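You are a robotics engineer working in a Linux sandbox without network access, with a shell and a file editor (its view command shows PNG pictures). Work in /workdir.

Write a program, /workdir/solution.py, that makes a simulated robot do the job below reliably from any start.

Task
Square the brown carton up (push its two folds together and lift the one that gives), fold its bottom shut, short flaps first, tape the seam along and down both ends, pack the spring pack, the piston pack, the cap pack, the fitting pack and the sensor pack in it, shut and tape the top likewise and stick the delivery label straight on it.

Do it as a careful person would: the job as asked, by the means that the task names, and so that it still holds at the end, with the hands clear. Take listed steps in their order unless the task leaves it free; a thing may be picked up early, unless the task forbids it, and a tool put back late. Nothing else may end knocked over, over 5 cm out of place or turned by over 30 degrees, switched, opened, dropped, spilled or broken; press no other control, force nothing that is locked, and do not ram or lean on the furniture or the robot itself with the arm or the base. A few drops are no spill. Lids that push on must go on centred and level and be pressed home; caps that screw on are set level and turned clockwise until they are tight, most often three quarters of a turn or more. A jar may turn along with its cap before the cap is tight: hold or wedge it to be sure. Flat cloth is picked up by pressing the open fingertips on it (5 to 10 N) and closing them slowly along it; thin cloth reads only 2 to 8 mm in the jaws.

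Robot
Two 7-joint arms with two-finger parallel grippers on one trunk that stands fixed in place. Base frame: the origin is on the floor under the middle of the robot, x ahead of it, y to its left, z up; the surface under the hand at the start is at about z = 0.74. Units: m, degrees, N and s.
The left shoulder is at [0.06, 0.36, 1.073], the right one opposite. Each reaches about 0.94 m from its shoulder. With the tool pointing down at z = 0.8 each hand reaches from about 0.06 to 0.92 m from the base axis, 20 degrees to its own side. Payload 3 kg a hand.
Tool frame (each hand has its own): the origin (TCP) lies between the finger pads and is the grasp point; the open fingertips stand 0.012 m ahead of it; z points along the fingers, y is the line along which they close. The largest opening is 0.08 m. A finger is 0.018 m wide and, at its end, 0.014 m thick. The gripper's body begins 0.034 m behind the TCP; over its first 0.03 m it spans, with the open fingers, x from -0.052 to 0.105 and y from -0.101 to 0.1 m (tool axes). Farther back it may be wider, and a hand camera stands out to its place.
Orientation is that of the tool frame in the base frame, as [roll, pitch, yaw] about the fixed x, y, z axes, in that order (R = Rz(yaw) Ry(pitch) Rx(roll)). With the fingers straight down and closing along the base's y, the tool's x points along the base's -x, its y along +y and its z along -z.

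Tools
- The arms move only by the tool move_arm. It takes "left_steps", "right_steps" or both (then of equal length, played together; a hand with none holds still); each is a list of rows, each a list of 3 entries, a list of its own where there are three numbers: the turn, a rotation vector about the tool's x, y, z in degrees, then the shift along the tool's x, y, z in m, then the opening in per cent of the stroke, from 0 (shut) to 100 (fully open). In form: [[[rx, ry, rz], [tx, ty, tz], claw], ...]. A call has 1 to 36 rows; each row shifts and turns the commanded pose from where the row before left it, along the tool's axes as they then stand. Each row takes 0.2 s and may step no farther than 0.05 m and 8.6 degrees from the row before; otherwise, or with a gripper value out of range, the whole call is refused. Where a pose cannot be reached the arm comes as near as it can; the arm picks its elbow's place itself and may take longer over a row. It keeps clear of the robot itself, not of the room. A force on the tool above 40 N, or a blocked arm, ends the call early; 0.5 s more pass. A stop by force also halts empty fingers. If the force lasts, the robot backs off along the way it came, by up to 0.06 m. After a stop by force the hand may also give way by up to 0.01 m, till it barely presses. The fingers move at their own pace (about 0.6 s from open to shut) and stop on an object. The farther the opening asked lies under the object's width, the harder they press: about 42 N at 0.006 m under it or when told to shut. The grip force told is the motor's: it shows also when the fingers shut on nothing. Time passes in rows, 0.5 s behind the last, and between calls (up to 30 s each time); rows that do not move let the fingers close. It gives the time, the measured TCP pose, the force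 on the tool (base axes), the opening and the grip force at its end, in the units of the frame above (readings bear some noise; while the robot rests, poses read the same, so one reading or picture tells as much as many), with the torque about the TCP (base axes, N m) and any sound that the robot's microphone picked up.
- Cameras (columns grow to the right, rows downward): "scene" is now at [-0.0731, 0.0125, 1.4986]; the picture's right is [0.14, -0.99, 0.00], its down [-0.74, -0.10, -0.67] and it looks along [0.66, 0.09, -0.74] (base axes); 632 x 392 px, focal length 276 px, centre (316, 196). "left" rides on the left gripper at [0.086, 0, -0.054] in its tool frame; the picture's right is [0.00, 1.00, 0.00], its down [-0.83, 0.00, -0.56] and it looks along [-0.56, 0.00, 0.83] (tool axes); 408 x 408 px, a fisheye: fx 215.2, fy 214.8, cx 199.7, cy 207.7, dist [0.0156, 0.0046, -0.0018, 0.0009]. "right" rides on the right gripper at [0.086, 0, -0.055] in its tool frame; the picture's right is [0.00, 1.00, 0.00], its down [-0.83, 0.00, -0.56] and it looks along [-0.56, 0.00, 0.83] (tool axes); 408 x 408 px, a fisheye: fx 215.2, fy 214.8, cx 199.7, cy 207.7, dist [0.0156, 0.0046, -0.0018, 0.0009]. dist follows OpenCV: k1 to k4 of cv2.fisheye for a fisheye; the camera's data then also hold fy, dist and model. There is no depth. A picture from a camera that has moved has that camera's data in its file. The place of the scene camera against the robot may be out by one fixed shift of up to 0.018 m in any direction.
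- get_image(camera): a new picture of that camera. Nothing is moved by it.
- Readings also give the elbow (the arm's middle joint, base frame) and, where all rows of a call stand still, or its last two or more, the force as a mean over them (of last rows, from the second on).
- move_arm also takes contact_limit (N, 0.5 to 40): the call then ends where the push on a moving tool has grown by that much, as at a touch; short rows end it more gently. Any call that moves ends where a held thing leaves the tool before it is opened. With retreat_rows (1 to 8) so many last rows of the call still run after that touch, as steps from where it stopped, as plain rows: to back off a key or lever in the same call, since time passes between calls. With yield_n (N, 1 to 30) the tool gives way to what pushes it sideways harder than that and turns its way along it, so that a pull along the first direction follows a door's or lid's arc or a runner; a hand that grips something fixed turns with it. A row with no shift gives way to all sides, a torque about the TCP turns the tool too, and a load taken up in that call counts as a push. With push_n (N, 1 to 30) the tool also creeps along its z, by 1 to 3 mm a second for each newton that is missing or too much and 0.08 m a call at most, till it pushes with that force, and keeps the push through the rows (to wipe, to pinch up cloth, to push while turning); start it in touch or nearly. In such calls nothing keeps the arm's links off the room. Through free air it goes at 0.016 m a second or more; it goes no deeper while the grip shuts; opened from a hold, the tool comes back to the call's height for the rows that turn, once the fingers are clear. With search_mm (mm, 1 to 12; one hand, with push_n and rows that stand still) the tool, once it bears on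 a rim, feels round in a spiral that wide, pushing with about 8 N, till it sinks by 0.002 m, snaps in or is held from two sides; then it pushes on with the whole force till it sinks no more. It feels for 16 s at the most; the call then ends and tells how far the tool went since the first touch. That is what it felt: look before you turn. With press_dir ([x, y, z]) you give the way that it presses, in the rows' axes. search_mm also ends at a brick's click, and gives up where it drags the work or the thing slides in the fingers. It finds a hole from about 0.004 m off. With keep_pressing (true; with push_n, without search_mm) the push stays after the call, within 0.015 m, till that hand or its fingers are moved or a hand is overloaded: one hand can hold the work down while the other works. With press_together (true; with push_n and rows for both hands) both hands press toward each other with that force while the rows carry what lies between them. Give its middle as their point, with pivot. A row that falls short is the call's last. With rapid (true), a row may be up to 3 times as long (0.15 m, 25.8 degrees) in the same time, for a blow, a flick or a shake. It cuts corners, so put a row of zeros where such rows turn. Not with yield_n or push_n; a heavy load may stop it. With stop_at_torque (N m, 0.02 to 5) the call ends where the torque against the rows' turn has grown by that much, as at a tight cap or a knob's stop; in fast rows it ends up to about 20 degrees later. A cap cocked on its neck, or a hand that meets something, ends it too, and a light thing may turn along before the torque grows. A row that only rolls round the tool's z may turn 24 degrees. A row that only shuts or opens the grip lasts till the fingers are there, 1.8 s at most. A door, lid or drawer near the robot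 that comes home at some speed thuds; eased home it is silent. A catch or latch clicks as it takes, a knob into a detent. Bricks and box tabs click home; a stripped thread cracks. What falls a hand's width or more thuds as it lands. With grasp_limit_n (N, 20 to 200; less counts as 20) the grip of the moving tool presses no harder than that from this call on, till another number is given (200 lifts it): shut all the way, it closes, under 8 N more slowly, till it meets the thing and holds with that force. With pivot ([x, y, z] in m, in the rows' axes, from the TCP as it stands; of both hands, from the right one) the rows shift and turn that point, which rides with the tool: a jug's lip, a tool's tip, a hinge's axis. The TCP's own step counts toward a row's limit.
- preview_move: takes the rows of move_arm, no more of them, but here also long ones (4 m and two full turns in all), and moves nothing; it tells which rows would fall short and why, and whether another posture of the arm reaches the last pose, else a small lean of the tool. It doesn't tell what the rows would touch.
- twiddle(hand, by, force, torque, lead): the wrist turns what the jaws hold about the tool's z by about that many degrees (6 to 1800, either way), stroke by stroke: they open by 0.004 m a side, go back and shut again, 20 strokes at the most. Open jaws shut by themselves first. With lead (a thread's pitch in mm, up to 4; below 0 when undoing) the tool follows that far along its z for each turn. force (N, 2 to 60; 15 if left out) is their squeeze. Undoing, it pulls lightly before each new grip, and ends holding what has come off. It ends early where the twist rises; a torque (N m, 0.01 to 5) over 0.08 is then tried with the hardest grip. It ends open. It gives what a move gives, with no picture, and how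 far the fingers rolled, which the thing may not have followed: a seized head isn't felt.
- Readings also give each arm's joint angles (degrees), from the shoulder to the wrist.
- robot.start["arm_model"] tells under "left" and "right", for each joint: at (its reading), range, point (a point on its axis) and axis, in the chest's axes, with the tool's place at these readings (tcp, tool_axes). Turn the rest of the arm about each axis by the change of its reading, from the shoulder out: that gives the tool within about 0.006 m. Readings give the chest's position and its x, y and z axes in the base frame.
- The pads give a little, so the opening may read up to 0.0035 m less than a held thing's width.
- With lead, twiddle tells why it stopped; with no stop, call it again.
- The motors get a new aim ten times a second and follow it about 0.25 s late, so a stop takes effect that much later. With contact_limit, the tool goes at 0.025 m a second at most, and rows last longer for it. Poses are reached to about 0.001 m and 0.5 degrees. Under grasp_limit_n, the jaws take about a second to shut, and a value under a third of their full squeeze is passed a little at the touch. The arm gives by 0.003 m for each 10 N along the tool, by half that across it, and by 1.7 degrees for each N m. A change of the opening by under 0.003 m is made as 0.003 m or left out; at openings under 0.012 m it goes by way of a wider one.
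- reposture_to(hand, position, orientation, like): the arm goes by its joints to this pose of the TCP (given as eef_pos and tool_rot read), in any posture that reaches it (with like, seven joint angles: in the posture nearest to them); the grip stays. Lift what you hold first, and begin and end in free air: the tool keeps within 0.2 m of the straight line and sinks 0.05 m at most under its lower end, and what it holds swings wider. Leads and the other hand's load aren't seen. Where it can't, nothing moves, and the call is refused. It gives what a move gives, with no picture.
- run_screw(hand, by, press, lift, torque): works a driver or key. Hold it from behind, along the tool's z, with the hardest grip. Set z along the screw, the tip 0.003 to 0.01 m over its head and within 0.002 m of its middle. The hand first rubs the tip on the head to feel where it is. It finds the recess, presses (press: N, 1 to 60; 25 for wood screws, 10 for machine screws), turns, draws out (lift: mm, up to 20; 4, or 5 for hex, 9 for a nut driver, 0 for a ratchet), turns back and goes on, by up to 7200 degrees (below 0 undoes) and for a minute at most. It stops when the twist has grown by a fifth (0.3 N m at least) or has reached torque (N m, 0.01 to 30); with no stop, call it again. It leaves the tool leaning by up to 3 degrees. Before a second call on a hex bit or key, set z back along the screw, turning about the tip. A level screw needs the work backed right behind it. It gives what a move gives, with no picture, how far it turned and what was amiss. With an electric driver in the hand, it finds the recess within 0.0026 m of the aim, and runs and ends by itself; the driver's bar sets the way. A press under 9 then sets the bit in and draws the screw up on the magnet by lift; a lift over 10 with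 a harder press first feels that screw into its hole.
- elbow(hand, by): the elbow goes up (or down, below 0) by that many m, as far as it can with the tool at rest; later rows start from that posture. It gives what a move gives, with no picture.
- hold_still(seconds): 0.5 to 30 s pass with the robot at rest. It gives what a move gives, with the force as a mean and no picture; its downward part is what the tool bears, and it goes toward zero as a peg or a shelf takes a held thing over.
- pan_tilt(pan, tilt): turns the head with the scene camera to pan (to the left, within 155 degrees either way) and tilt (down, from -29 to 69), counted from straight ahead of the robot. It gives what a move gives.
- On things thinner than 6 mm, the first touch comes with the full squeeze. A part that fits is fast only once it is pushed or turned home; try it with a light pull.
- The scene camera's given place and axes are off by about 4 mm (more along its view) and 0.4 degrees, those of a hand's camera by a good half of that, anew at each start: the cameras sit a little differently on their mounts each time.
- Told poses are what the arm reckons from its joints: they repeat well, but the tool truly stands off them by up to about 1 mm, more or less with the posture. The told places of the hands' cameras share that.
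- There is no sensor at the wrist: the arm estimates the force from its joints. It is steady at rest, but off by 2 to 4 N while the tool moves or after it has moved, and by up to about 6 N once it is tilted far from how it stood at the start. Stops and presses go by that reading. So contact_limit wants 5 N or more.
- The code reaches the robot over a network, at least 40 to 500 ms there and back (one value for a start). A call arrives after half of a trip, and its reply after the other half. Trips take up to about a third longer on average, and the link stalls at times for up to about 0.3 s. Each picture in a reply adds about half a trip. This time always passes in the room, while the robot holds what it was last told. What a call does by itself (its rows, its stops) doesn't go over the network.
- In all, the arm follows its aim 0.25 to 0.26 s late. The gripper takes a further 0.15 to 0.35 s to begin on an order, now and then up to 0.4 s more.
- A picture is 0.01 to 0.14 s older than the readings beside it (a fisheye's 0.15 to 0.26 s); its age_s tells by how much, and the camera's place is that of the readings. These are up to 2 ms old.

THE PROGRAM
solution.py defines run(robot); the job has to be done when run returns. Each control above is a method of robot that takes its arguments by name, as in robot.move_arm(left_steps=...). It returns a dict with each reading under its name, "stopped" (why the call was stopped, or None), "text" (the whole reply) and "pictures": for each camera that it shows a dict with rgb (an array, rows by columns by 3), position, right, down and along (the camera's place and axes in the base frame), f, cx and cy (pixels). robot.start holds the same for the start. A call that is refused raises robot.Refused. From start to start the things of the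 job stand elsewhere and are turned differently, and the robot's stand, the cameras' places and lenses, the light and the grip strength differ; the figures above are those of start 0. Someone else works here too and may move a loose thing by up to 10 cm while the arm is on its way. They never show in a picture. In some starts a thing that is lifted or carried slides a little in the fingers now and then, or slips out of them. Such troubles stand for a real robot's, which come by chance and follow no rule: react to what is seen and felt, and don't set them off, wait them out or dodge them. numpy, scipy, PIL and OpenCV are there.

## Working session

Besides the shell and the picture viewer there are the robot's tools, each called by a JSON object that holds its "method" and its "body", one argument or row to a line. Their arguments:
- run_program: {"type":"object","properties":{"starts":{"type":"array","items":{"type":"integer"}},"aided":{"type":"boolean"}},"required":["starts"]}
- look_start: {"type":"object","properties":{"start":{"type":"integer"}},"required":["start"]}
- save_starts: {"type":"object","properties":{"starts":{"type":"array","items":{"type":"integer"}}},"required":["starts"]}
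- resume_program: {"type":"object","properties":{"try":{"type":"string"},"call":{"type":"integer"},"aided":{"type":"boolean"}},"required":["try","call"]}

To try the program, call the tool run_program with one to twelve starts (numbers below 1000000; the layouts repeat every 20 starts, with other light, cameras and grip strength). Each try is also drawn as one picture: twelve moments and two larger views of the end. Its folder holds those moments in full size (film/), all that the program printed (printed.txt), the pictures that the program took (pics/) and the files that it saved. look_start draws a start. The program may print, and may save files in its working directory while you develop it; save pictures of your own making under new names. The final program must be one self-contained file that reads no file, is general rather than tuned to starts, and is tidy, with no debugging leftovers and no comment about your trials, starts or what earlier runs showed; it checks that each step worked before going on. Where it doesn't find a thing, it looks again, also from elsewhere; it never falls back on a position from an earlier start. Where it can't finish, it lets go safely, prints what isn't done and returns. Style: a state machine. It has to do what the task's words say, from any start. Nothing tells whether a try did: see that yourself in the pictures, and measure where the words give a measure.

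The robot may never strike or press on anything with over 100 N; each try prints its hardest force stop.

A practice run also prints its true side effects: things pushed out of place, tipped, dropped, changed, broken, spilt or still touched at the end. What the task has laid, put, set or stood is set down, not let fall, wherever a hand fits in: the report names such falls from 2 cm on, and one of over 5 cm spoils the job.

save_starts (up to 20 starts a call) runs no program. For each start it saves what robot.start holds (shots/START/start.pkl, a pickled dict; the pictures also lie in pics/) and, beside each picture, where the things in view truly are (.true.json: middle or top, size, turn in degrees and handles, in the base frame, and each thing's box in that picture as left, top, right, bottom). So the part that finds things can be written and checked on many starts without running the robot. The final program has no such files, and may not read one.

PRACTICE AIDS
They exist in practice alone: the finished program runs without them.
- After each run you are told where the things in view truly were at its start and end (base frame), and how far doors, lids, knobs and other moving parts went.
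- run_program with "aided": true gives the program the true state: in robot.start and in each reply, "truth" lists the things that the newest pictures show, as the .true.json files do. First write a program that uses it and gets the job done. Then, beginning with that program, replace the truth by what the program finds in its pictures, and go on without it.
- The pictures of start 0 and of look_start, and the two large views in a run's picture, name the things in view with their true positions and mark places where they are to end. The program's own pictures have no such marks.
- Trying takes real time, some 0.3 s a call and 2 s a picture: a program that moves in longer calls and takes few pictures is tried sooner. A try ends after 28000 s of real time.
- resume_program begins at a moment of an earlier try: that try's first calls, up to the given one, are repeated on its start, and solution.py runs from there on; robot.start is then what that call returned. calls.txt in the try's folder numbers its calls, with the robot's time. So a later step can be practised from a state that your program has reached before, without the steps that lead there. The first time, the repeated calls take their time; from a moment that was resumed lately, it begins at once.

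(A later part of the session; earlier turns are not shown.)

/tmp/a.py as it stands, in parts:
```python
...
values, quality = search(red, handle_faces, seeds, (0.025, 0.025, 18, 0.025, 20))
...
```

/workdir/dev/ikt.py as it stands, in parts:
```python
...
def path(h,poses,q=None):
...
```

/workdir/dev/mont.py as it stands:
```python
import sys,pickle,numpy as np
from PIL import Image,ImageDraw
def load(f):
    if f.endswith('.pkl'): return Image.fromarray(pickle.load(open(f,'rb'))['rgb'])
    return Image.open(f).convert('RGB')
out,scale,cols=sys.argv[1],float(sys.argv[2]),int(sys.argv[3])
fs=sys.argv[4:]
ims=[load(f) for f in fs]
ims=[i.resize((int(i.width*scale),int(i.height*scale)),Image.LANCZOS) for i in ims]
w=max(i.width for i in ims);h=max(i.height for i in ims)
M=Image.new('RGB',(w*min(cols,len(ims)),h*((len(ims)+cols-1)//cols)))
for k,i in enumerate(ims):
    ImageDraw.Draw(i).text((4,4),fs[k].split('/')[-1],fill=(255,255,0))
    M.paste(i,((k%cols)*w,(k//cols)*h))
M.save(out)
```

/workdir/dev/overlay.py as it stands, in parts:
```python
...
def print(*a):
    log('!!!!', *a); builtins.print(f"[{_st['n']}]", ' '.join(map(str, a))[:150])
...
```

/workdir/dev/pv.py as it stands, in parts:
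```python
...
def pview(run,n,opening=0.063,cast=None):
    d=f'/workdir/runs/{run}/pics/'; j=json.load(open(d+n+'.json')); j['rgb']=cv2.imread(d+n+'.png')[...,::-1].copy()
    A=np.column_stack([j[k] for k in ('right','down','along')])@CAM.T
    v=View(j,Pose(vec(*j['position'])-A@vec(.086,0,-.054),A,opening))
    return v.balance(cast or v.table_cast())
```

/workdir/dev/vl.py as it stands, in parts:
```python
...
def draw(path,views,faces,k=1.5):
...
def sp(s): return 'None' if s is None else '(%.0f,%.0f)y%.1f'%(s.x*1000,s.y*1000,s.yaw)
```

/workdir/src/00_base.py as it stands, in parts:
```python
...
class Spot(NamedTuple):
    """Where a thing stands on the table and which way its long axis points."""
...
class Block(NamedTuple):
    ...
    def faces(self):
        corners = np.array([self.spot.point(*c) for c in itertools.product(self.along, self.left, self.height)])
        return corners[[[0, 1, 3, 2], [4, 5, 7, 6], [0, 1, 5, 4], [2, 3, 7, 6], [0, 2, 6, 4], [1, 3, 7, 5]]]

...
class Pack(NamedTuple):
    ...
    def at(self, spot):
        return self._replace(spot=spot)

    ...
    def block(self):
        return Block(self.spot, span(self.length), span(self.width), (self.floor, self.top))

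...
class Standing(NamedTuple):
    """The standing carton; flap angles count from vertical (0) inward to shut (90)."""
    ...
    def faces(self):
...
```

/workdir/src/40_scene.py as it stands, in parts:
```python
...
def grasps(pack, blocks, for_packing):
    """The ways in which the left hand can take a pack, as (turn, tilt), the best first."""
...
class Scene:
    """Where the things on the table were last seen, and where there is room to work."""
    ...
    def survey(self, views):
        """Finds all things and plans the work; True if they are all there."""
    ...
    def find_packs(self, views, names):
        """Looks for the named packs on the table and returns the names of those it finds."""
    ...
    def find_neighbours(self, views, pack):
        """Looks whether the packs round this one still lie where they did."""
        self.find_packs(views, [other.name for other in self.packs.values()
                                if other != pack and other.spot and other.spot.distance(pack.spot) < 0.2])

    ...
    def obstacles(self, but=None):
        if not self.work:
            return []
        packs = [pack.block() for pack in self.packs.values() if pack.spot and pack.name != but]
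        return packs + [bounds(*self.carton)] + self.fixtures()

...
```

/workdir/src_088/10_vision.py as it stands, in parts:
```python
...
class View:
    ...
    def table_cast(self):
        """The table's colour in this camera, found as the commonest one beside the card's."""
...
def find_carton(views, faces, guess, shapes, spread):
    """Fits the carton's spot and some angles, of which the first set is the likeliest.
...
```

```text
truly, parts that move: brown carton back bottom flap turns from 90 (shut) to 0 (open) degrees: 0 at the start, -90 to 90.3 on the way, 90 at the end; brown carton front bottom flap turns from 90 (shut) to 0 (open) degrees: 0 at the start, -89.7 to 90.3 on the way, 90 at the end; brown carton left bottom flap turns from 90 (shut) to 0 (open) degrees: 0 at the start, 0 to 90.3 on the way, 89.7 at the end; brown carton back wall turns from 90 (shut) to 0 (open) degrees: 178 at the start, 46.8 to 178 on the way, 90.2 at the end; brown carton left wall turns from 90 (shut) to 0 (open) degrees: 2 at the start, 2 to 133.2 on the way, 89.8 at the end; brown carton back top flap turns from 90 (shut) to 0 (open) degrees: 0 at the start, -88.9 to 90.3 on the way, 90.1 at the end; brown carton front top flap turns from 90 (shut) to 0 (open) degrees: 0 at the start, -87.3 to 90.3 on the way, 90.1 at the end; brown carton left top flap turns from 90 (shut) to 0 (open) degrees: 0 at the start, -1.4 to 90.4 on the way, 89.8 at the end
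The job is done.

start 247: the program ran to its end; ended at 1050 s after 486 calls; force stops 0; side effects: none; picture: runs/092_start247/film.png
truly, at the start (base frame, m): brown carton middle [0.519, -0.173, 0.742], turned -81.0 degrees; spring pack middle [0.492, 0.226, 0.756], turned 97.0 degrees; brown carton inside top [0.475, -0.18, 0.823], turned -81.0 degrees; piston pack middle [0.405, 0.262, 0.755], turned 132.0 degrees; cap pack middle [0.534, 0.122, 0.761], turned -80.0 degrees; fitting pack middle [0.506, 0.011, 0.755], turned 79.0 degrees; sensor pack middle [0.62, 0.007, 0.758], turned -10.0 degrees; delivery label middle [0.655, 0.17, 0.815], turned -121.0 degrees; label feeder middle [0.677, 0.156, 0.777], turned -121.0 degrees; brown carton back wall middle [0.544, -0.331, 0.751], turned to 178.0 degrees (shut 90.0, open 0.0); brown carton left wall middle [0.512, -0.134, 0.748], turned to 2.0 degrees (shut 90.0, open 0.0); brown carton back top flap middle [0.634, -0.317, 0.751], turned to 0.0 degrees (shut 90.0, open 0.0); brown carton front top flap middle [0.609, -0.159, 0.742], turned to 0.0 degrees (shut 90.0, open 0.0); brown carton back bottom flap middle [0.454, -0.345, 0.751], turned to 0.0 degrees (shut 90.0, open 0.0); brown carton left top flap middle [0.599, -0.12, 0.748], turned to 0.0 degrees (shut 90.0, open 0.0); brown carton front bottom flap middle [0.428, -0.188, 0.742], turned to 0.0 degrees (shut 90.0, open 0.0)
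truly, at the end (base frame, m): brown carton middle [0.562, -0.284, 0.792], turned -180.0 degrees; delivery label middle [0.554, -0.232, 0.845], turned -90.0 degrees; red tape gun middle [0.547, -0.522, 0.769], turned 5.0 degrees; brown carton front top flap middle [0.562, -0.243, 0.843], turned to 90.1 degrees (shut 90.0, open 0.0); label feeder middle [0.677, 0.156, 0.777], turned -121.0 degrees; brown carton right top flap middle [0.477, -0.201, 0.839], turned to 89.8 degrees (shut 90.0, open 0.0); brown carton back top flap middle [0.555, -0.161, 0.843], turned to 90.1 degrees (shut 90.0, open 0.0); brown carton right wall middle [0.436, -0.202, 0.792], turned to 87.7 degrees (shut 90.0, open 0.0)
truly, parts that move: brown carton back wall turns from 90 (shut) to 0 (open) degrees: 178 at the start, 46.5 to 178 on the way, 92.3 at the end; brown carton left wall turns from 90 (shut) to 0 (open) degrees: 2 at the start, 2 to 133.5 on the way, 87.7 at the end; brown carton back top flap turns from 90 (shut) to 0 (open) degrees: 0 at the start, -88.6 to 90.3 on the way, 90.1 at the end; brown carton front top flap turns from 90 (shut) to 0 (open) degrees: 0 at the start, -88 to 90.3 on the way, 90.1 at the end; brown carton back bottom flap turns from 90 (shut) to 0 (open) degrees: 0 at the start, -90.3 to 90.3 on the way, 90 at the end; brown carton left top flap turns from 90 (shut) to 0 (open) degrees: 0 at the start, -1.5 to 90.4 on the way, 89.8 at the end; brown carton front bottom flap turns from 90 (shut) to 0 (open) degrees: 0 at the start, -90.2 to 90.3 on the way, 90 at the end; brown carton right bottom flap turns from 90 (shut) to 0 (open) degrees: -0 at the start, -0.4 to 90.7 on the way, 89.7 at the end
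The job is done.

start 248: the program ran to its end; ended at 1256 s after 526 calls; force stops 0; side effects: none; picture: runs/092_start248/film.png
truly, at the start (base frame, m): brown carton middle [0.774, -0.212, 0.742], turned -89.0 degrees; spring pack middle [0.567, 0.096, 0.756], turned -109.0 degrees; brown carton inside top [0.729, -0.213, 0.823], turned -89.0 degrees; piston pack middle [0.612, 0.221, 0.755], turned 73.0 degrees; cap pack middle [0.66, 0.062, 0.761], turned 75.0 degrees; fitting pack middle [0.658, -0.043, 0.755], turned -154.0 degrees; sensor pack middle [0.579, -0.147, 0.758], turned 139.0 degrees; delivery label middle [0.77, 0.056, 0.815], turned -74.0 degrees; brown carton back bottom flap middle [0.685, -0.373, 0.751], turned to 0.0 degrees (shut 90.0, open 0.0); brown carton front bottom flap middle [0.683, -0.214, 0.742], turned to 0.0 degrees (shut 90.0, open 0.0); brown carton left bottom flap middle [0.686, -0.173, 0.748], turned to 0.0 degrees (shut 90.0, open 0.0); brown carton right bottom flap middle [0.689, -0.413, 0.745], turned to -0.0 degrees (shut 90.0, open 0.0); brown carton back wall middle [0.776, -0.372, 0.751], turned to 178.0 degrees (shut 90.0, open 0.0); label feeder middle [0.795, 0.064, 0.777], turned -74.0 degrees; brown carton left wall middle [0.773, -0.172, 0.748], turned to 2.0 degrees (shut 90.0, open 0.0); red tape gun middle [0.694, -0.578, 0.769], turned 5.0 degrees
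truly, at the end (base frame, m): brown carton middle [0.596, -0.263, 0.792], turned 180.0 degrees; delivery label middle [0.594, -0.223, 0.845], turned -91.0 degrees; brown carton front top flap middle [0.596, -0.222, 0.843], turned to 90.1 degrees (shut 90.0, open 0.0); red tape gun middle [0.697, -0.579, 0.769], turned 5.0 degrees; brown carton right top flap middle [0.512, -0.179, 0.839], turned to 89.8 degrees (shut 90.0, open 0.0); brown carton right wall middle [0.471, -0.181, 0.792], turned to 87.6 degrees (shut 90.0, open 0.0)
truly, parts that move: brown carton back bottom flap turns from 90 (shut) to 0 (open) degrees: 0 at the start, -90.3 to 90.3 on the way, 90 at the end; brown carton front bottom flap turns from 90 (shut) to 0 (open) degrees: 0 at the start, -90.5 to 90.3 on the way, 90 at the end; brown carton left bottom flap turns from 90 (shut) to 0 (open) degrees: 0 at the start, 0 to 90.4 on the way, 89.7 at the end; brown carton right bottom flap turns from 90 (shut) to 0 (open) degrees: -0 at the start, -0.2 to 90.6 on the way, 89.7 at the end; brown carton back wall turns from 90 (shut) to 0 (open) degrees: 178 at the start, 46.7 to 178 on the way, 92.4 at the end; brown carton left wall turns from 90 (shut) to 0 (open) degrees: 2 at the start, 2 to 133.4 on the way, 87.6 at the end; brown carton back top flap turns from 90 (shut) to 0 (open) degrees: 0 at the start, -88.2 to 90.3 on the way, 90.1 at the end; brown carton left top flap turns from 90 (shut) to 0 (open) degrees: 0 at the start, -1.5 to 90.8 on the way, 89.8 at the end
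Trouble in state clear: stopped in row 2 (left hand): the held thing left the tool; the commanded pose is now the measured one
The job is done.

start 249: the program ran to its end; ended at 1148 s after 526 calls; force stops 0; side effects: none; picture: runs/092_start249/film.png
truly, at the start (base frame, m): brown carton middle [0.712, -0.165, 0.742], turned -96.0 degrees; spring pack middle [0.546, 0.051, 0.756], turned -63.0 degrees; brown carton inside top [0.667, -0.16, 0.823], turned -96.0 degrees; piston pack middle [0.572, 0.272, 0.755], turned -100.0 degrees; cap pack middle [0.656, 0.199, 0.761], turned -68.0 degrees; fitting pack middle [0.551, 0.148, 0.755], turned 10.0 degrees; sensor pack middle [0.72, 0.018, 0.758], turned 82.0 degrees; delivery label middle [0.865, 0.069, 0.815], turned -83.0 degrees; brown carton back bottom flap middle [0.606, -0.315, 0.751], turned to 0.0 degrees (shut 90.0, open 0.0); brown carton back wall middle [0.696, -0.324, 0.751], turned to 178.0 degrees (shut 90.0, open 0.0); brown carton front bottom flap middle [0.621, -0.156, 0.742], turned to 0.0 degrees (shut 90.0, open 0.0); brown carton back top flap middle [0.787, -0.333, 0.751], turned to 0.0 degrees (shut 90.0, open 0.0); brown carton left bottom flap middle [0.629, -0.116, 0.748], turned to 0.0 degrees (shut 90.0, open 0.0); red tape gun middle [0.694, -0.528, 0.769], turned 5.0 degrees; brown carton left wall middle [0.716, -0.125, 0.748], turned to 2.0 degrees (shut 90.0, open 0.0); brown carton front top flap middle [0.803, -0.173, 0.742], turned to 0.0 degrees (shut 90.0, open 0.0)
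truly, at the end (base frame, m): brown carton middle [0.588, -0.261, 0.792], turned 180.0 degrees; delivery label middle [0.592, -0.214, 0.845], turned -90.0 degrees; brown carton front top flap middle [0.588, -0.221, 0.843], turned to 90.1 degrees (shut 90.0, open 0.0); red tape gun middle [0.696, -0.527, 0.769], turned 5.0 degrees; brown carton right top flap middle [0.507, -0.179, 0.839], turned to 89.8 degrees (shut 90.0, open 0.0); brown carton right wall middle [0.466, -0.179, 0.792], turned to 89.8 degrees (shut 90.0, open 0.0)
truly, parts that move: brown carton back bottom flap turns from 90 (shut) to 0 (open) degrees: 0 at the start, -89.7 to 90.3 on the way, 90 at the end; brown carton back wall turns from 90 (shut) to 0 (open) degrees: 178 at the start, 46.8 to 178 on the way, 90.2 at the end; brown carton front bottom flap turns from 90 (shut) to 0 (open) degrees: 0 at the start, -90.5 to 90.3 on the way, 90 at the end; brown carton back top flap turns from 90 (shut) to 0 (open) degrees: 0 at the start, -88.7 to 90.3 on the way, 90.1 at the end; brown carton left bottom flap turns from 90 (shut) to 0 (open) degrees: 0 at the start, 0 to 90.1 on the way, 89.7 at the end; brown carton left wall turns from 90 (shut) to 0 (open) degrees: 2 at the start, 2 to 133.2 on the way, 89.8 at the end; brown carton front top flap turns from 90 (shut) to 0 (open) degrees: 0 at the start, -87.9 to 90.3 on the way, 90.1 at the end; brown carton left top flap turns from 90 (shut) to 0 (open) degrees: 0 at the start, -0.8 to 90.3 on the way, 89.8 at the end
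Trouble in state tape: stopped in row 18 (right hand): the held thing left the tool; the commanded pose is now the measured one
Trouble in state pack: stopped in row 2 (left hand): the held thing left the tool; the commanded pose is now the measured one
The job is done.

start 250: the program ran to its end; ended at 1235 s after 541 calls; force stops 0; side effects: none; picture: runs/092_start250/film.png
truly, at the start (base frame, m): brown carton middle [0.571, -0.123, 0.742], turned -66.0 degrees; spring pack middle [0.753, 0.127, 0.756], turned 128.0 degrees; brown carton inside top [0.53, -0.141, 0.823], turned -66.0 degrees; piston pack middle [0.471, 0.111, 0.755], turned 127.0 degrees; cap pack middle [0.582, 0.149, 0.761], turned -96.0 degrees; fitting pack middle [0.451, 0.245, 0.755], turned 39.0 degrees; sensor pack middle [0.648, 0.093, 0.758], turned -84.0 degrees; delivery label middle [0.691, 0.252, 0.815], turned -78.0 degrees; brown carton back bottom flap middle [0.552, -0.306, 0.751], turned to 0.0 degrees (shut 90.0, open 0.0); brown carton front bottom flap middle [0.487, -0.16, 0.742], turned to 0.0 degrees (shut 90.0, open 0.0); brown carton back wall middle [0.636, -0.269, 0.751], turned to 178.0 degrees (shut 90.0, open 0.0); label feeder middle [0.716, 0.257, 0.777], turned -78.0 degrees; brown carton left bottom flap middle [0.474, -0.122, 0.748], turned to 0.0 degrees (shut 90.0, open 0.0); brown carton left wall middle [0.554, -0.086, 0.748], turned to 2.0 degrees (shut 90.0, open 0.0); brown carton back top flap middle [0.719, -0.232, 0.751], turned to 0.0 degrees (shut 90.0, open 0.0); brown carton front top flap middle [0.654, -0.085, 0.742], turned to 0.0 degrees (shut 90.0, open 0.0)
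truly, at the end (base frame, m): brown carton middle [0.583, -0.26, 0.792], turned -180.0 degrees; delivery label middle [0.581, -0.214, 0.845], turned -90.0 degrees; red tape gun middle [0.597, -0.476, 0.769], turned 5.0 degrees; brown carton front top flap middle [0.583, -0.219, 0.843], turned to 90.1 degrees (shut 90.0, open 0.0); label feeder middle [0.716, 0.257, 0.777], turned -78.0 degrees; brown carton right top flap middle [0.499, -0.177, 0.839], turned to 89.8 degrees (shut 90.0, open 0.0); brown carton right wall middle [0.458, -0.179, 0.792], turned to 87.7 degrees (shut 90.0, open 0.0)
truly, parts that move: brown carton back bottom flap turns from 90 (shut) to 0 (open) degrees: 0 at the start, -90.2 to 90.3 on the way, 90 at the end; brown carton front bottom flap turns from 90 (shut) to 0 (open) degrees: 0 at the start, -90.1 to 90.3 on the way, 90 at the end; brown carton back wall turns from 90 (shut) to 0 (open) degrees: 178 at the start, 46.4 to 178 on the way, 92.3 at the end; brown carton left bottom flap turns from 90 (shut) to 0 (open) degrees: 0 at the start, 0 to 91.7 on the way, 89.7 at the end; brown carton left wall turns from 90 (shut) to 0 (open) degrees: 2 at the start, 2 to 133.6 on the way, 87.7 at the end; brown carton back top flap turns from 90 (shut) to 0 (open) degrees: 0 at the start, -87.8 to 90.3 on the way, 90.1 at the end; brown carton front top flap turns from 90 (shut) to 0 (open) degrees: 0 at the start, -87.6 to 90.3 on the way, 90.1 at the end; brown carton left top flap turns from 90 (shut) to 0 (open) degrees: 0 at the start, -1.4 to 90.2 on the way, 89.8 at the end
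Trouble in state clear: the jaws did not close on what they were to hold
The job is done.

start 251: the program ran to its end; ended at 828 s after 391 calls; force stops 0; side effects: none; picture: runs/092_start251/film.png
truly, at the start (base frame, m): brown carton middle [0.645, -0.217, 0.742], turned -78.0 degrees; spring pack middle [0.521, -0.013, 0.756], turned 171.0 degrees; brown carton inside top [0.601, -0.226, 0.823], turned -78.0 degrees; piston pack middle [0.497, 0.163, 0.755], turned 98.0 degrees; cap pack middle [0.623, 0.024, 0.761], turned -65.0 degrees; fitting pack middle [0.819, -0.119, 0.755], turned -100.0 degrees; sensor pack middle [0.644, 0.116, 0.758], turned 93.0 degrees; delivery label middle [0.772, 0.035, 0.815], turned -90.0 degrees; brown carton back bottom flap middle [0.589, -0.392, 0.751], turned to 0.0 degrees (shut 90.0, open 0.0); brown carton back wall middle [0.678, -0.373, 0.751], turned to 178.0 degrees (shut 90.0, open 0.0); brown carton front bottom flap middle [0.555, -0.236, 0.742], turned to 0.0 degrees (shut 90.0, open 0.0); brown carton back top flap middle [0.767, -0.354, 0.751], turned to 0.0 degrees (shut 90.0, open 0.0); brown carton left bottom flap middle [0.551, -0.195, 0.748], turned to 0.0 degrees (shut 90.0, open 0.0); brown carton left wall middle [0.636, -0.177, 0.748], turned to 2.0 degrees (shut 90.0, open 0.0); red tape gun middle [0.643, -0.628, 0.769], turned 5.0 degrees; label feeder middle [0.798, 0.035, 0.777], turned -90.0 degrees
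truly, at the end (base frame, m): brown carton middle [0.582, -0.261, 0.792], turned -179.0 degrees; spring pack middle [0.518, 0.07, 0.756], turned 172.0 degrees; brown carton inside top [0.581, -0.179, 0.748], turned -179.0 degrees; piston pack middle [0.497, 0.163, 0.755], turned 98.0 degrees; cap pack middle [0.581, 0.211, 0.761], turned -66.0 degrees; fitting pack middle [0.762, -0.14, 0.755], turned -100.0 degrees; sensor pack middle [0.644, 0.116, 0.758], turned 93.0 degrees; delivery label middle [0.772, 0.035, 0.815], turned -90.0 degrees; brown carton front top flap middle [0.583, -0.287, 0.874], turned to -39.8 degrees (shut 90.0, open 0.0); brown carton right top flap middle [0.459, -0.181, 0.88], turned to 0.2 degrees (shut 90.0, open 0.0); red tape gun middle [0.647, -0.633, 0.769], turned 6.0 degrees; brown carton back top flap middle [0.578, -0.07, 0.873], turned to -41.5 degrees (shut 90.0, open 0.0); brown carton left top flap middle [0.702, -0.177, 0.88], turned to 0.0 degrees (shut 90.0, open 0.0); brown carton right wall middle [0.459, -0.181, 0.792], turned to 89.7 degrees (shut 90.0, open 0.0)
truly, parts that move: brown carton back bottom flap turns from 90 (shut) to 0 (open) degrees: 0 at the start, -90.5 to 90.3 on the way, 90 at the end; brown carton back wall turns from 90 (shut) to 0 (open) degrees: 178 at the start, 46.3 to 178 on the way, 90.3 at the end; brown carton front bottom flap turns from 90 (shut) to 0 (open) degrees: 0 at the start, -90.9 to 90.3 on the way, 90.1 at the end; brown carton back top flap turns from 90 (shut) to 0 (open) degrees: 0 at the start, -83.8 to 0.9 on the way, -41.5 at the end; brown carton left bottom flap turns from 90 (shut) to 0 (open) degrees: 0 at the start, 0 to 90.7 on the way, 89.8 at the end; brown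 carton left wall turns from 90 (shut) to 0 (open) degrees: 2 at the start, 2 to 133.7 on the way, 89.7 at the end; brown carton left top flap turns from 90 (shut) to 0 (open) degrees: 0 at the start, 0 to 0 on the way, 0 at the end; brown carton front top flap turns from 90 (shut) to 0 (open) degrees: 0 at the start, -80.1 to 0.8 on the way, -39.8 at the end
Not done: packing, folding its top shut, taping its top, sticking the label on
```

View /workdir/runs/092_start241/film.png

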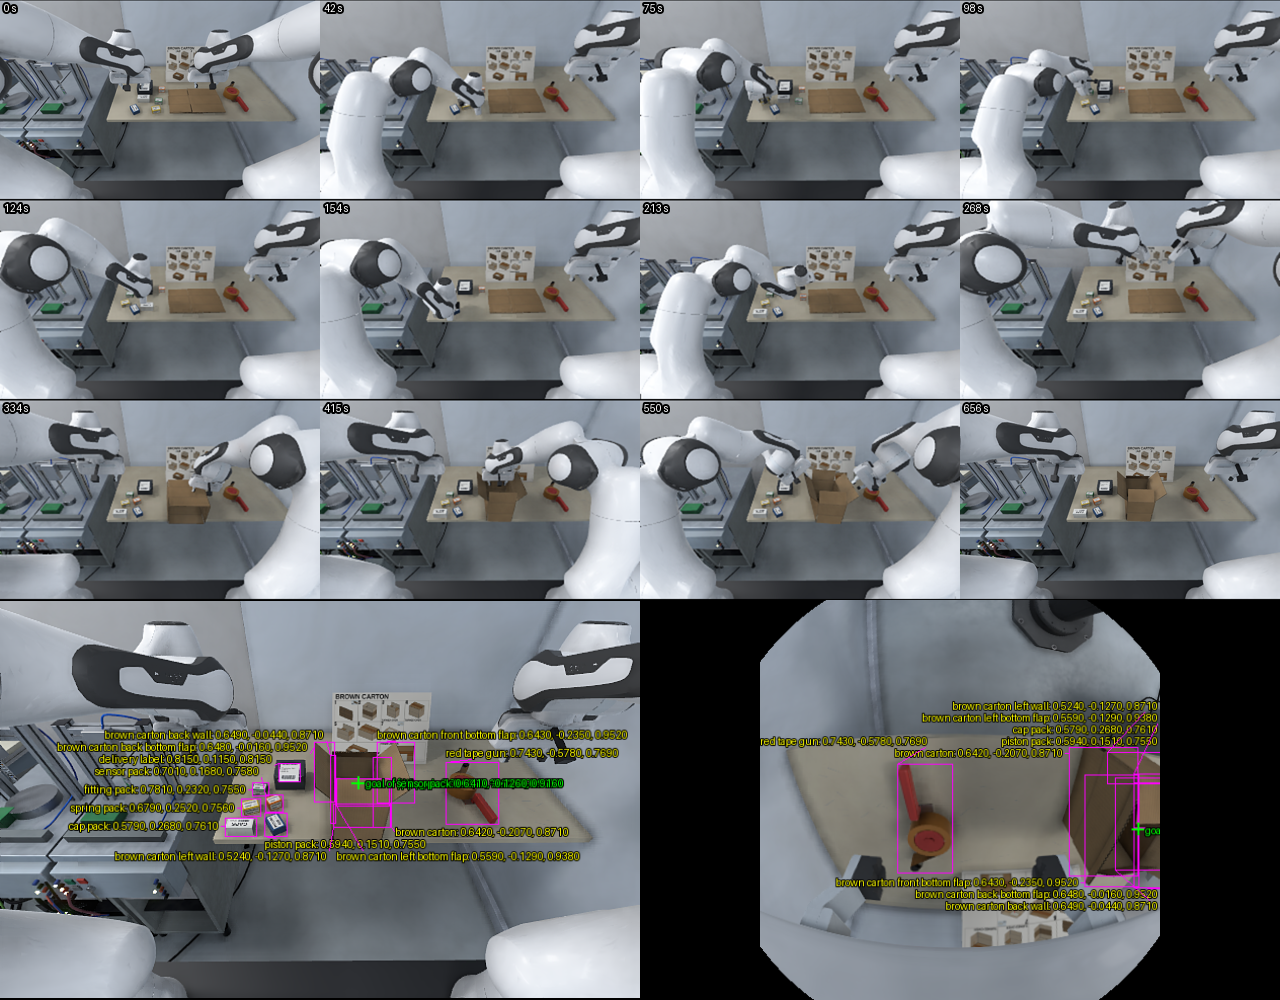

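View /workdir/runs/092_start251/film.png

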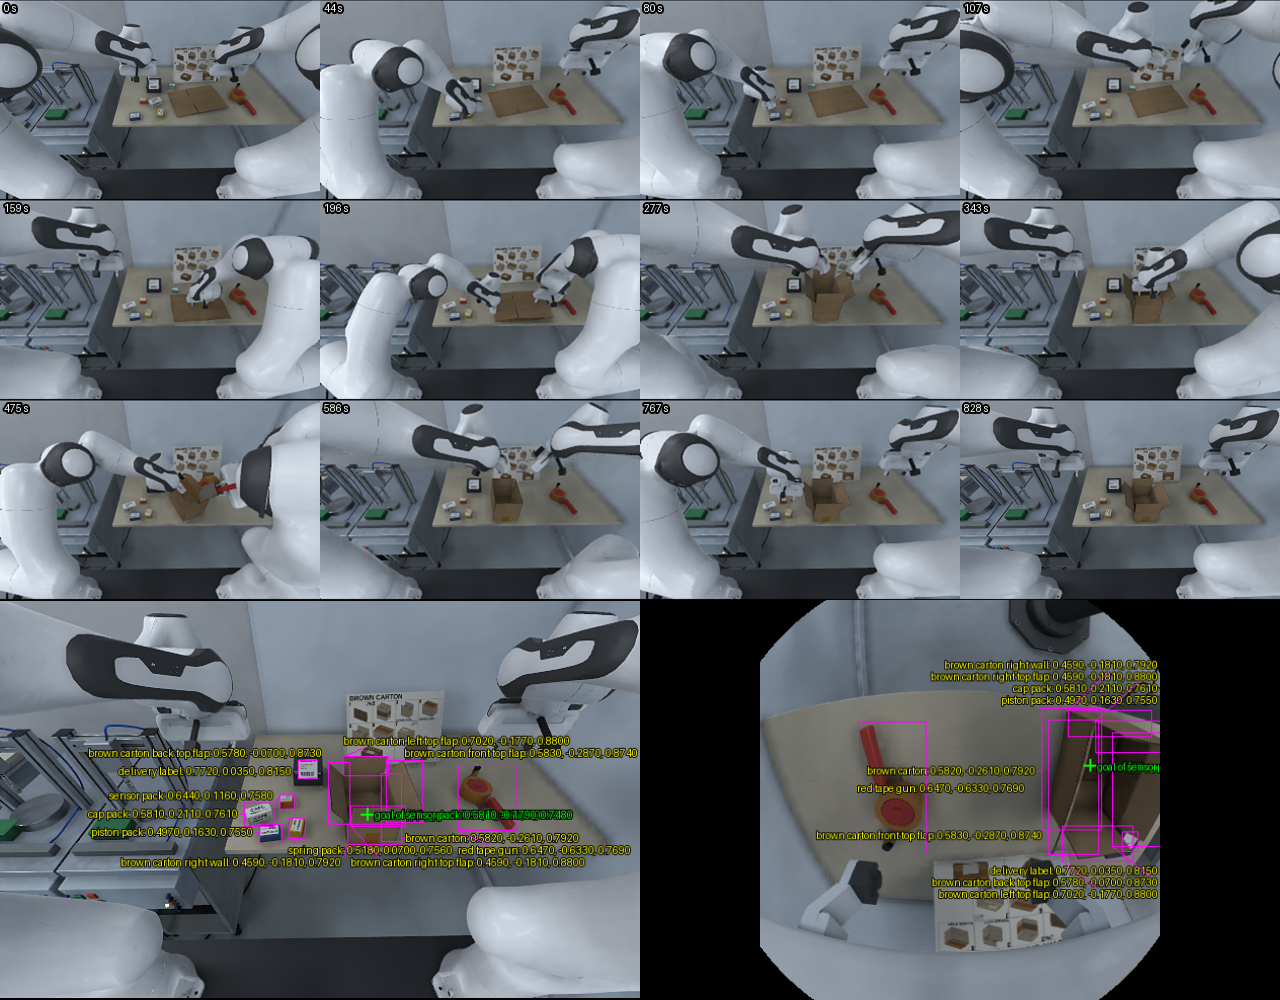

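```bash
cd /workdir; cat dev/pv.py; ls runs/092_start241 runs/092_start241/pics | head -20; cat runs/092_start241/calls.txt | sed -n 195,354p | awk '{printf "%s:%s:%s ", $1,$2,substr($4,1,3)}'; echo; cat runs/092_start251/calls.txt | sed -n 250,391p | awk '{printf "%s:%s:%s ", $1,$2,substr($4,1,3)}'
```

```text
exec(open('/workdir/dev/vl.py').read())
import json,os
CAM=np.column_stack([[0,1,0],[-.83,0,-.56],[-.56,0,.83]]).astype(float); CAM/=np.linalg.norm(CAM,axis=0)
def pview(run,n,opening=0.063,cast=None):
    d=f'/workdir/runs/{run}/pics/'; j=json.load(open(d+n+'.json')); j['rgb']=cv2.imread(d+n+'.png')[...,::-1].copy()
    A=np.column_stack([j[k] for k in ('right','down','along')])@CAM.T
    v=View(j,Pose(vec(*j['position'])-A@vec(.086,0,-.054),A,opening))
    return v.balance(cast or v.table_cast())
runs/092_start241:
calls.txt
film
film.png
pics
printed.txt
solution.py

runs/092_start241/pics:
000_left.json
000_left.png
000_right.json
000_right.png
000_scene.json
000_scene.png
003_left.json
003_left.png
004_right.json
004_right.png
008_left.json
195:344.3:mov 196:345.2:mov 197:345.3:get 198:345.4:get 199:350.0:mov 200:351.2:mov 201:353.0:mov 202:359.6:mov 203:361.0:mov 204:363.1:mov 205:366.2:mov 206:367.1:mov 207:367.1:get 208:367.4:get 209:370.8:mov 210:373.2:mov 211:375.1:mov 212:376.5:mov 213:380.8:mov 214:389.4:hol 215:392.0:mov 216:393.7:mov 217:394.8:mov 218:397.9:mov 219:401.0:rep 220:401.8:mov 221:401.9:get 222:402.1:get 223:405.9:mov 224:406.8:mov 225:408.4:mov 226:409.3:mov 227:415.1:mov 228:417.3:mov 229:420.3:mov 230:421.1:mov 231:421.2:get 232:421.4:get 233:425.0:mov 234:425.9:mov 235:427.5:mov 236:428.4:mov 237:434.1:mov 238:436.3:mov 239:439.2:mov 240:440.0:mov 241:440.1:get 242:440.4:get 243:446.4:mov 244:447.5:mov 245:450.1:mov 246:451.4:mov 247:452.7:mov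 248:453.9:mov 249:454.9:mov 250:459.4:mov 251:464.4:mov 252:465.7:mov 253:468.8:mov 254:469.6:mov 255:469.7:get 256:469.9:get 257:471.7:mov 258:472.5:mov 259:472.6:get 260:472.8:get 261:476.3:mov 262:478.7:mov 263:480.8:mov 264:482.2:mov 265:484.8:mov 266:493.4:hol 267:496.1:mov 268:497.7:mov 269:498.9:mov 270:501.9:mov 271:502.8:mov 272:502.9:get 273:503.1:get 274:508.8:mov 275:509.8:mov 276:512.4:mov 277:513.6:mov 278:514.9:mov 279:516.1:mov 280:520.9:mov 281:522.7:mov 282:524.0:mov 283:525.0:mov 284:529.7:mov 285:534.2:mov 286:535.7:mov 287:538.6:mov 288:539.4:mov 289:539.5:get 290:539.7:get 291:545.1:mov 292:545.9:mov 293:546.1:get 294:546.3:get 295:550.1:mov 296:552.6:mov 297:554.6:mov 298:556.8:mov 299:559.4:mov 300:568.1:hol 301:570.7:mov 302:572.5:mov 303:573.7:mov 304:576.8:mov 305:577.6:mov 306:577.7:get 307:577.9:get 308:581.4:mov 309:582.2:mov 310:583.7:mov 311:584.6:mov 312:590.4:mov 313:592.6:mov 314:596.2:mov 315:597.8:mov 316:597.9:get 317:598.1:get 318:601.5:mov 319:602.3:mov 320:603.8:mov 321:604.8:mov 322:606.1:mov 323:608.9:mov 324:610.2:mov 325:613.2:mov 326:614.1:mov 327:614.2:get 328:614.4:get 329:617.9:mov 330:618.7:mov 331:620.2:mov 332:621.2:mov 333:622.4:mov 334:625.4:mov 335:626.7:mov 336:629.7:mov 337:630.6:mov 338:630.7:get 339:630.9:get 340:634.5:mov 341:635.3:mov 342:636.8:mov 343:637.8:mov 344:639.1:mov 345:642.1:mov 346:643.3:mov 347:646.4:mov 348:647.2:mov 349:647.3:get 350:647.5:get 351:648.9:mov 352:651.8:mov 353:654.8:mov 354:656.1:mov 
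250:516.0:mov 251:516.8:mov 252:516.9:get 253:521.9:mov 254:522.7:mov 255:522.8:get 256:527.2:mov 257:532.8:rep 258:535.9:mov 259:539.0:mov 260:541.9:mov 261:547.7:rep 262:548.5:mov 263:548.6:get 264:548.8:get 265:553.4:mov 266:554.2:mov 267:555.8:mov 268:561.3:mov 269:563.7:mov 270:565.1:mov 271:566.8:mov 272:572.2:mov 273:574.6:mov 274:575.5:mov 275:582.1:mov 276:586.4:rep 277:587.2:mov 278:587.3:get 279:587.5:get 280:591.1:mov 281:593.5:mov 282:595.6:mov 283:597.0:mov 284:601.3:mov 285:603.9:mov 286:605.5:mov 287:606.7:mov 288:610.0:mov 289:610.8:mov 290:610.9:get 291:611.1:get 292:616.5:mov 293:617.3:mov 294:618.1:mov 295:618.3:get 296:625.1:mov 297:626.0:mov 298:626.8:mov 299:626.9:get 300:633.9:mov 301:634.7:mov 302:635.5:mov 303:635.6:get 304:642.9:mov 305:643.7:mov 306:644.6:mov 307:644.7:get 308:651.6:mov 309:652.4:mov 310:653.2:mov 311:653.4:get 312:660.3:mov 313:661.1:mov 314:662.0:mov 315:662.1:get 316:669.0:mov 317:669.9:mov 318:670.7:mov 319:670.8:get 320:677.7:mov 321:678.5:mov 322:679.4:mov 323:679.5:get 324:686.3:mov 325:687.2:mov 326:688.0:mov 327:688.1:get 328:695.6:mov 329:696.4:mov 330:697.3:mov 331:697.4:get 332:704.3:mov 333:705.1:mov 334:706.0:mov 335:706.1:get 336:713.1:mov 337:714.0:mov 338:714.8:mov 339:714.9:get 340:721.9:mov 341:722.7:mov 342:723.5:mov 343:723.7:get 344:730.9:mov 345:731.8:mov 346:732.6:mov 347:732.7:get 348:739.7:mov 349:740.5:mov 350:741.3:mov 351:741.4:get 352:748.9:mov 353:749.7:mov 354:750.5:mov 355:750.7:get 356:757.6:mov 357:758.4:mov 358:759.2:mov 359:759.4:get 360:766.8:mov 361:767.7:mov 362:768.5:mov 363:768.6:get 364:775.5:mov 365:776.3:mov 366:777.1:mov 367:777.3:get 368:784.1:mov 369:785.0:mov 370:785.8:mov 371:785.9:get 372:792.8:mov 373:793.6:mov 374:794.5:mov 375:794.6:get 376:802.0:mov 377:802.8:mov 378:803.6:mov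 379:803.7:get 380:810.6:mov 381:811.5:mov 382:812.3:mov 383:812.4:get 384:819.9:mov 385:820.7:mov 386:821.5:mov 387:821.7:get 388:823.1:mov 389:825.5:mov 390:826.7:mov 391:827.9:mov 
```

```bash
cd /workdir && cat > /tmp/t3.py <<'E'
exec(open('/workdir/dev/pv.py').read())
run='092_start251'
names=sorted(os.path.basename(f)[:-4] for f in glob.glob(f'runs/{run}/pics/*.png'))
print(names)
v=[pview(run,n,0.08) for n in names[3:7]]
S=Scene(); print(S.survey(v)); print({k:sp(p.spot) for k,p in S.packs.items()},sp(S.opening),sp(S.work),sp(S.taping))
cl=v[0].table_cast()
box=Standing(Spot(.581,-.179,1),True,90,-41,-40,0,0); S.carton=box.spot,box.faces()
for k,s in (('spring',(.518,.07,172)),('piston',(.497,.163,98)),('cap',(.581,.211,-66)),('fitting',(.762,-.14,-100)),('sensor',(.644,.116,93))):
    n=k+' pack'; p=S.packs[n]
    S.packs[n]=p.at(Spot(s[0],s[1],s[2]))
print(S.packs)
cast=pview(run,names[3],0.08); 
for n in ('295_left','299_left','303_left','307_left'):
    w=pview(run,n,0.05)
    S.find_packs([w],['spring pack']); S.find_neighbours([w],S.packs['spring pack'])
    print(n,w.eye,{k:(sp(p.spot),p.height) for k,p in S.packs.items()}, grasps(S.packs['spring pack'],S.obstacles('spring pack'),True))
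    draw(f'/tmp/d{n}.jpg',[w],[p.block().faces() for p in S.packs.values()])
E
python3 /tmp/t3.py && python3 dev/mont.py /tmp/m.jpg 1 2 /tmp/d295_left.jpg /tmp/d299_left.jpg
```

```text
['000_left', '000_right', '000_scene', '003_left', '004_right', '008_left', '009_right', '014_left', '027_left', '032_left', '042_left', '047_left', '061_left', '066_right', '075_right', '079_left', '080_right', '091_right', '100_right', '105_left', '109_left', '110_right', '120_left', '121_right', '133_left', '134_right', '145_left', '147_right', '157_left', '158_right', '173_left', '174_right', '185_left', '186_right', '189_left', '190_right', '204_left', '205_right', '215_left', '216_right', '234_left', '235_right', '243_left', '244_right', '247_right', '288_left', '289_right', '293_right', '296_right', '305_left', '306_right', '322_left', '323_right', '334_left', '335_right', '340_left', '344_left', '348_left', '352_left', '357_left', '361_left', '365_left', '369_left', '374_left', '378_left', '382_left', '386_left', '391_left', '395_left', '399_left', '403_left', '407_left', '412_left', '416_left', '420_left', '424_left', '428_left', '433_left', '437_left']
True
{'spring pack': '(521,-22)y-6.9', 'piston pack': '(496,157)y98.4', 'cap pack': '(624,16)y114.3', 'fitting pack': '(822,-128)y80.4', 'sensor pack': '(644,110)y92.7'} (590,-300)y0.0 (580,-180)y0.0 (600,-200)y21.0
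{'spring pack': Pack(name='spring pack', length=0.06, width=0.045, height=0.032, colour=(1.2, 0.45), spot=Spot(x=0.518, y=0.07, yaw=172), floor=0.0), 'piston pack': Pack(name='piston pack', length=0.07, width=0.05, height=0.03, colour=(-0.85, -0.04), spot=Spot(x=0.497, y=0.163, yaw=98), floor=0.0), 'cap pack': Pack(name='cap pack', length=0.09, width=0.046, height=0.042, colour=(-0.14, -0.02), spot=Spot(x=0.581, y=0.211, yaw=-66), floor=0.0), 'fitting pack': Pack(name='fitting pack', length=0.055, width=0.042, height=0.03, colour=(-0.45, 0.42), spot=Spot(x=0.762, y=-0.14, yaw=-100), floor=0.0), 'sensor pack': Pack(name='sensor pack', length=0.05, width=0.04, height=0.036, colour=(1.2, -0.02), spot=Spot(x=0.644, y=0.116, yaw=93), floor=0.0)}Traceback (most recent call last):
  File "/tmp/t3.py", line 15, in <module>
    w=pview(run,n,0.05)
  File "<string>", line 5, in pview
FileNotFoundError: [Errno 2] No such file or directory: '/workdir/runs/092_start251/pics/295_left.json'
```

```bash
cd /workdir && sed -i "s/('295_left','299_left','303_left','307_left')/('340_left','344_left','348_left','352_left')/" /tmp/t3.py && python3 /tmp/t3.py | tail -4 && python3 dev/mont.py /tmp/m.jpg 1 2 /tmp/d340_left.jpg /tmp/d344_left.jpg
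```

```text
340_left [0.569 0.055 0.982] {'spring pack': ('(516,74)y171.5', 0.032), 'piston pack': ('(494,168)y98.2', 0.03), 'cap pack': ('(581,218)y-65.7', 0.042), 'fitting pack': ('(762,-140)y-100.0', 0.03), 'sensor pack': ('(644,121)y92.8', 0.036)} [(0, 22), (180, 22)]
344_left [0.457 0.084 0.982] {'spring pack': ('(519,66)y171.8', 0.032), 'piston pack': ('(497,160)y98.0', 0.03), 'cap pack': ('(581,218)y-65.7', 0.042), 'fitting pack': ('(762,-140)y-100.0', 0.03), 'sensor pack': ('(647,110)y92.6', 0.036)} [(180, 22)]
348_left [0.577 0.058 0.982] {'spring pack': ('(516,74)y172.1', 0.032), 'piston pack': ('(493,168)y98.2', 0.03), 'cap pack': ('(580,220)y-65.4', 0.042), 'fitting pack': ('(762,-140)y-100.0', 0.03), 'sensor pack': ('(644,121)y92.9', 0.036)} [(0, 22), (180, 22)]
352_left [0.457 0.083 0.983] {'spring pack': ('(518,66)y172.0', 0.032), 'piston pack': ('(497,159)y98.1', 0.03), 'cap pack': ('(580,220)y-65.4', 0.042), 'fitting pack': ('(762,-140)y-100.0', 0.03), 'sensor pack': ('(647,110)y92.4', 0.036)} [(180, 22)]
```

View /tmp/m.jpg

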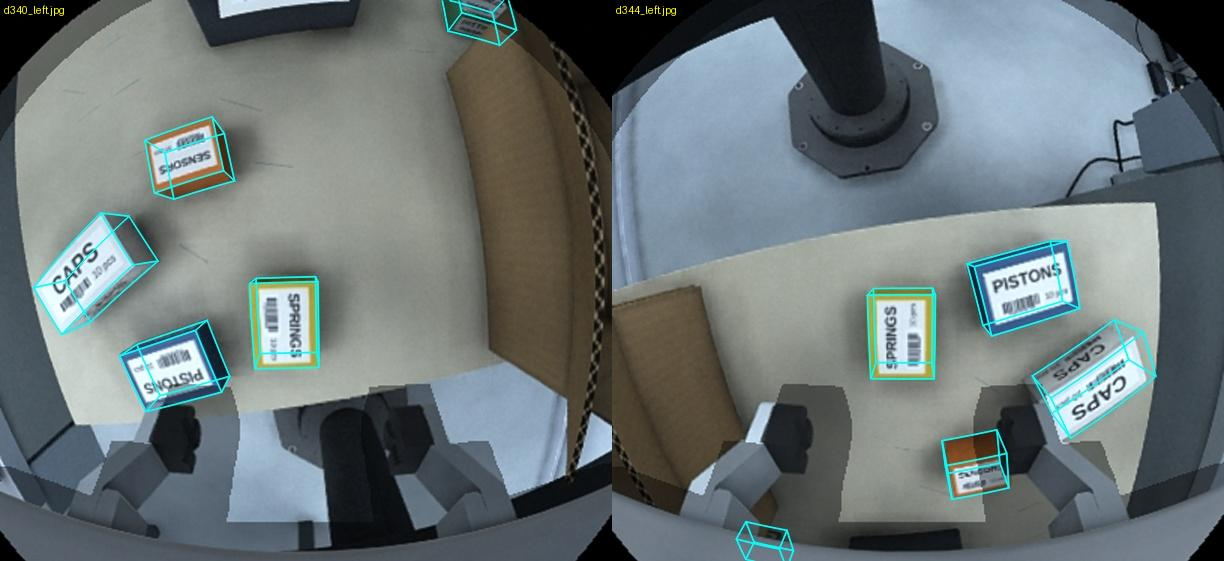

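```bash
cd /workdir && cat > /tmp/t4.py <<'E'
exec(open('/workdir/dev/pv.py').read())
run='092_start241'
names=sorted(os.path.basename(f)[:-4] for f in glob.glob(f'runs/{run}/pics/*.png'))
print(names[-34:])
casts={h:pview(run,[n for n in names[3:] if h in n][0],0.08).table_cast() for h in ('left','right')}
box=Standing(Spot(.64,-.125,0),False,90,-42,-42,0,0)
L=names[-28:]
k=0
for a,b in zip(L[::2],L[1::2]):
    v=[pview(run,a,0.08,casts['left']),pview(run,b,0.08,casts['right'])]
    shapes=[box[2:], (80, 0, 0, 0, 0), (90, -45, -45, 20, 20), (90, 40, -45, 86, 86), (90, 40, 40, 86, 86)]
    s,ang,q=find_carton(v,lambda s,*x:Standing(s,False,*x).faces(),box.spot,shapes,(8,14,14,14,14))
    print(a,sp(s),ang.round(0),'%.2f'%q); box=Standing(s,False,*ang)
    draw(f'/tmp/d{k:02d}.jpg',v,[box.faces()],1.0); k+=1
E
python3 /tmp/t4.py; ls runs/092_start241/film
```

```text
['207_left', '208_right', '220_left', '221_right', '231_left', '232_right', '242_left', '243_right', '258_left', '259_right', '269_left', '270_right', '280_left', '281_right', '295_left', '296_right', '299_left', '300_right', '313_left', '314_right', '331_left', '332_right', '335_left', '336_right', '349_left', '350_right', '360_left', '361_right', '372_left', '373_right', '383_left', '384_right', '395_left', '396_right']
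242_left (642,-120)y0.1 [74.  3. -1.  0. -0.] 0.92
258_left (641,-118)y-0.1 [ 88. -44. -43.   1.   1.] 0.92
269_left (640,-123)y2.7 [ 85. -43. -44.  -1.   0.] 0.91
280_left (634,-122)y0.7 [ 86. -44. -43.  -0.   2.] 0.93
295_left (625,-135)y-0.3 [ 83. -43. -46.   1.   1.] 0.92
299_left (625,-135)y-0.5 [ 83. -44. -46.  10.   0.] 0.92
313_left (639,-120)y0.1 [ 89. -45. -45.  17.  -0.] 0.93
331_left (623,-176)y6.1 [ 78. -44. -45.  15.   0.] 0.92
335_left (623,-176)y6.6 [ 78. -43. -46.  20.   1.] 0.94
349_left (637,-118)y0.8 [ 87.  -7. -45.  16.  -1.] 0.83
360_left (644,-123)y1.2 [ 86. -44. -45.  21.  48.] 0.92
372_left (644,-123)y1.0 [ 86. -45. -45.  22.  48.] 0.93
383_left (645,-123)y1.1 [ 86. -45. -45.  23.  48.] 0.92
395_left (645,-123)y1.0 [ 86. -45. -45.  23.  48.] 0.92
00_0s.png
01_42s.png
02_75s.png
03_98s.png
04_124s.png
05_154s.png
06_213s.png
07_268s.png
08_334s.png
09_415s.png
10_550s.png
11_656s.png
```

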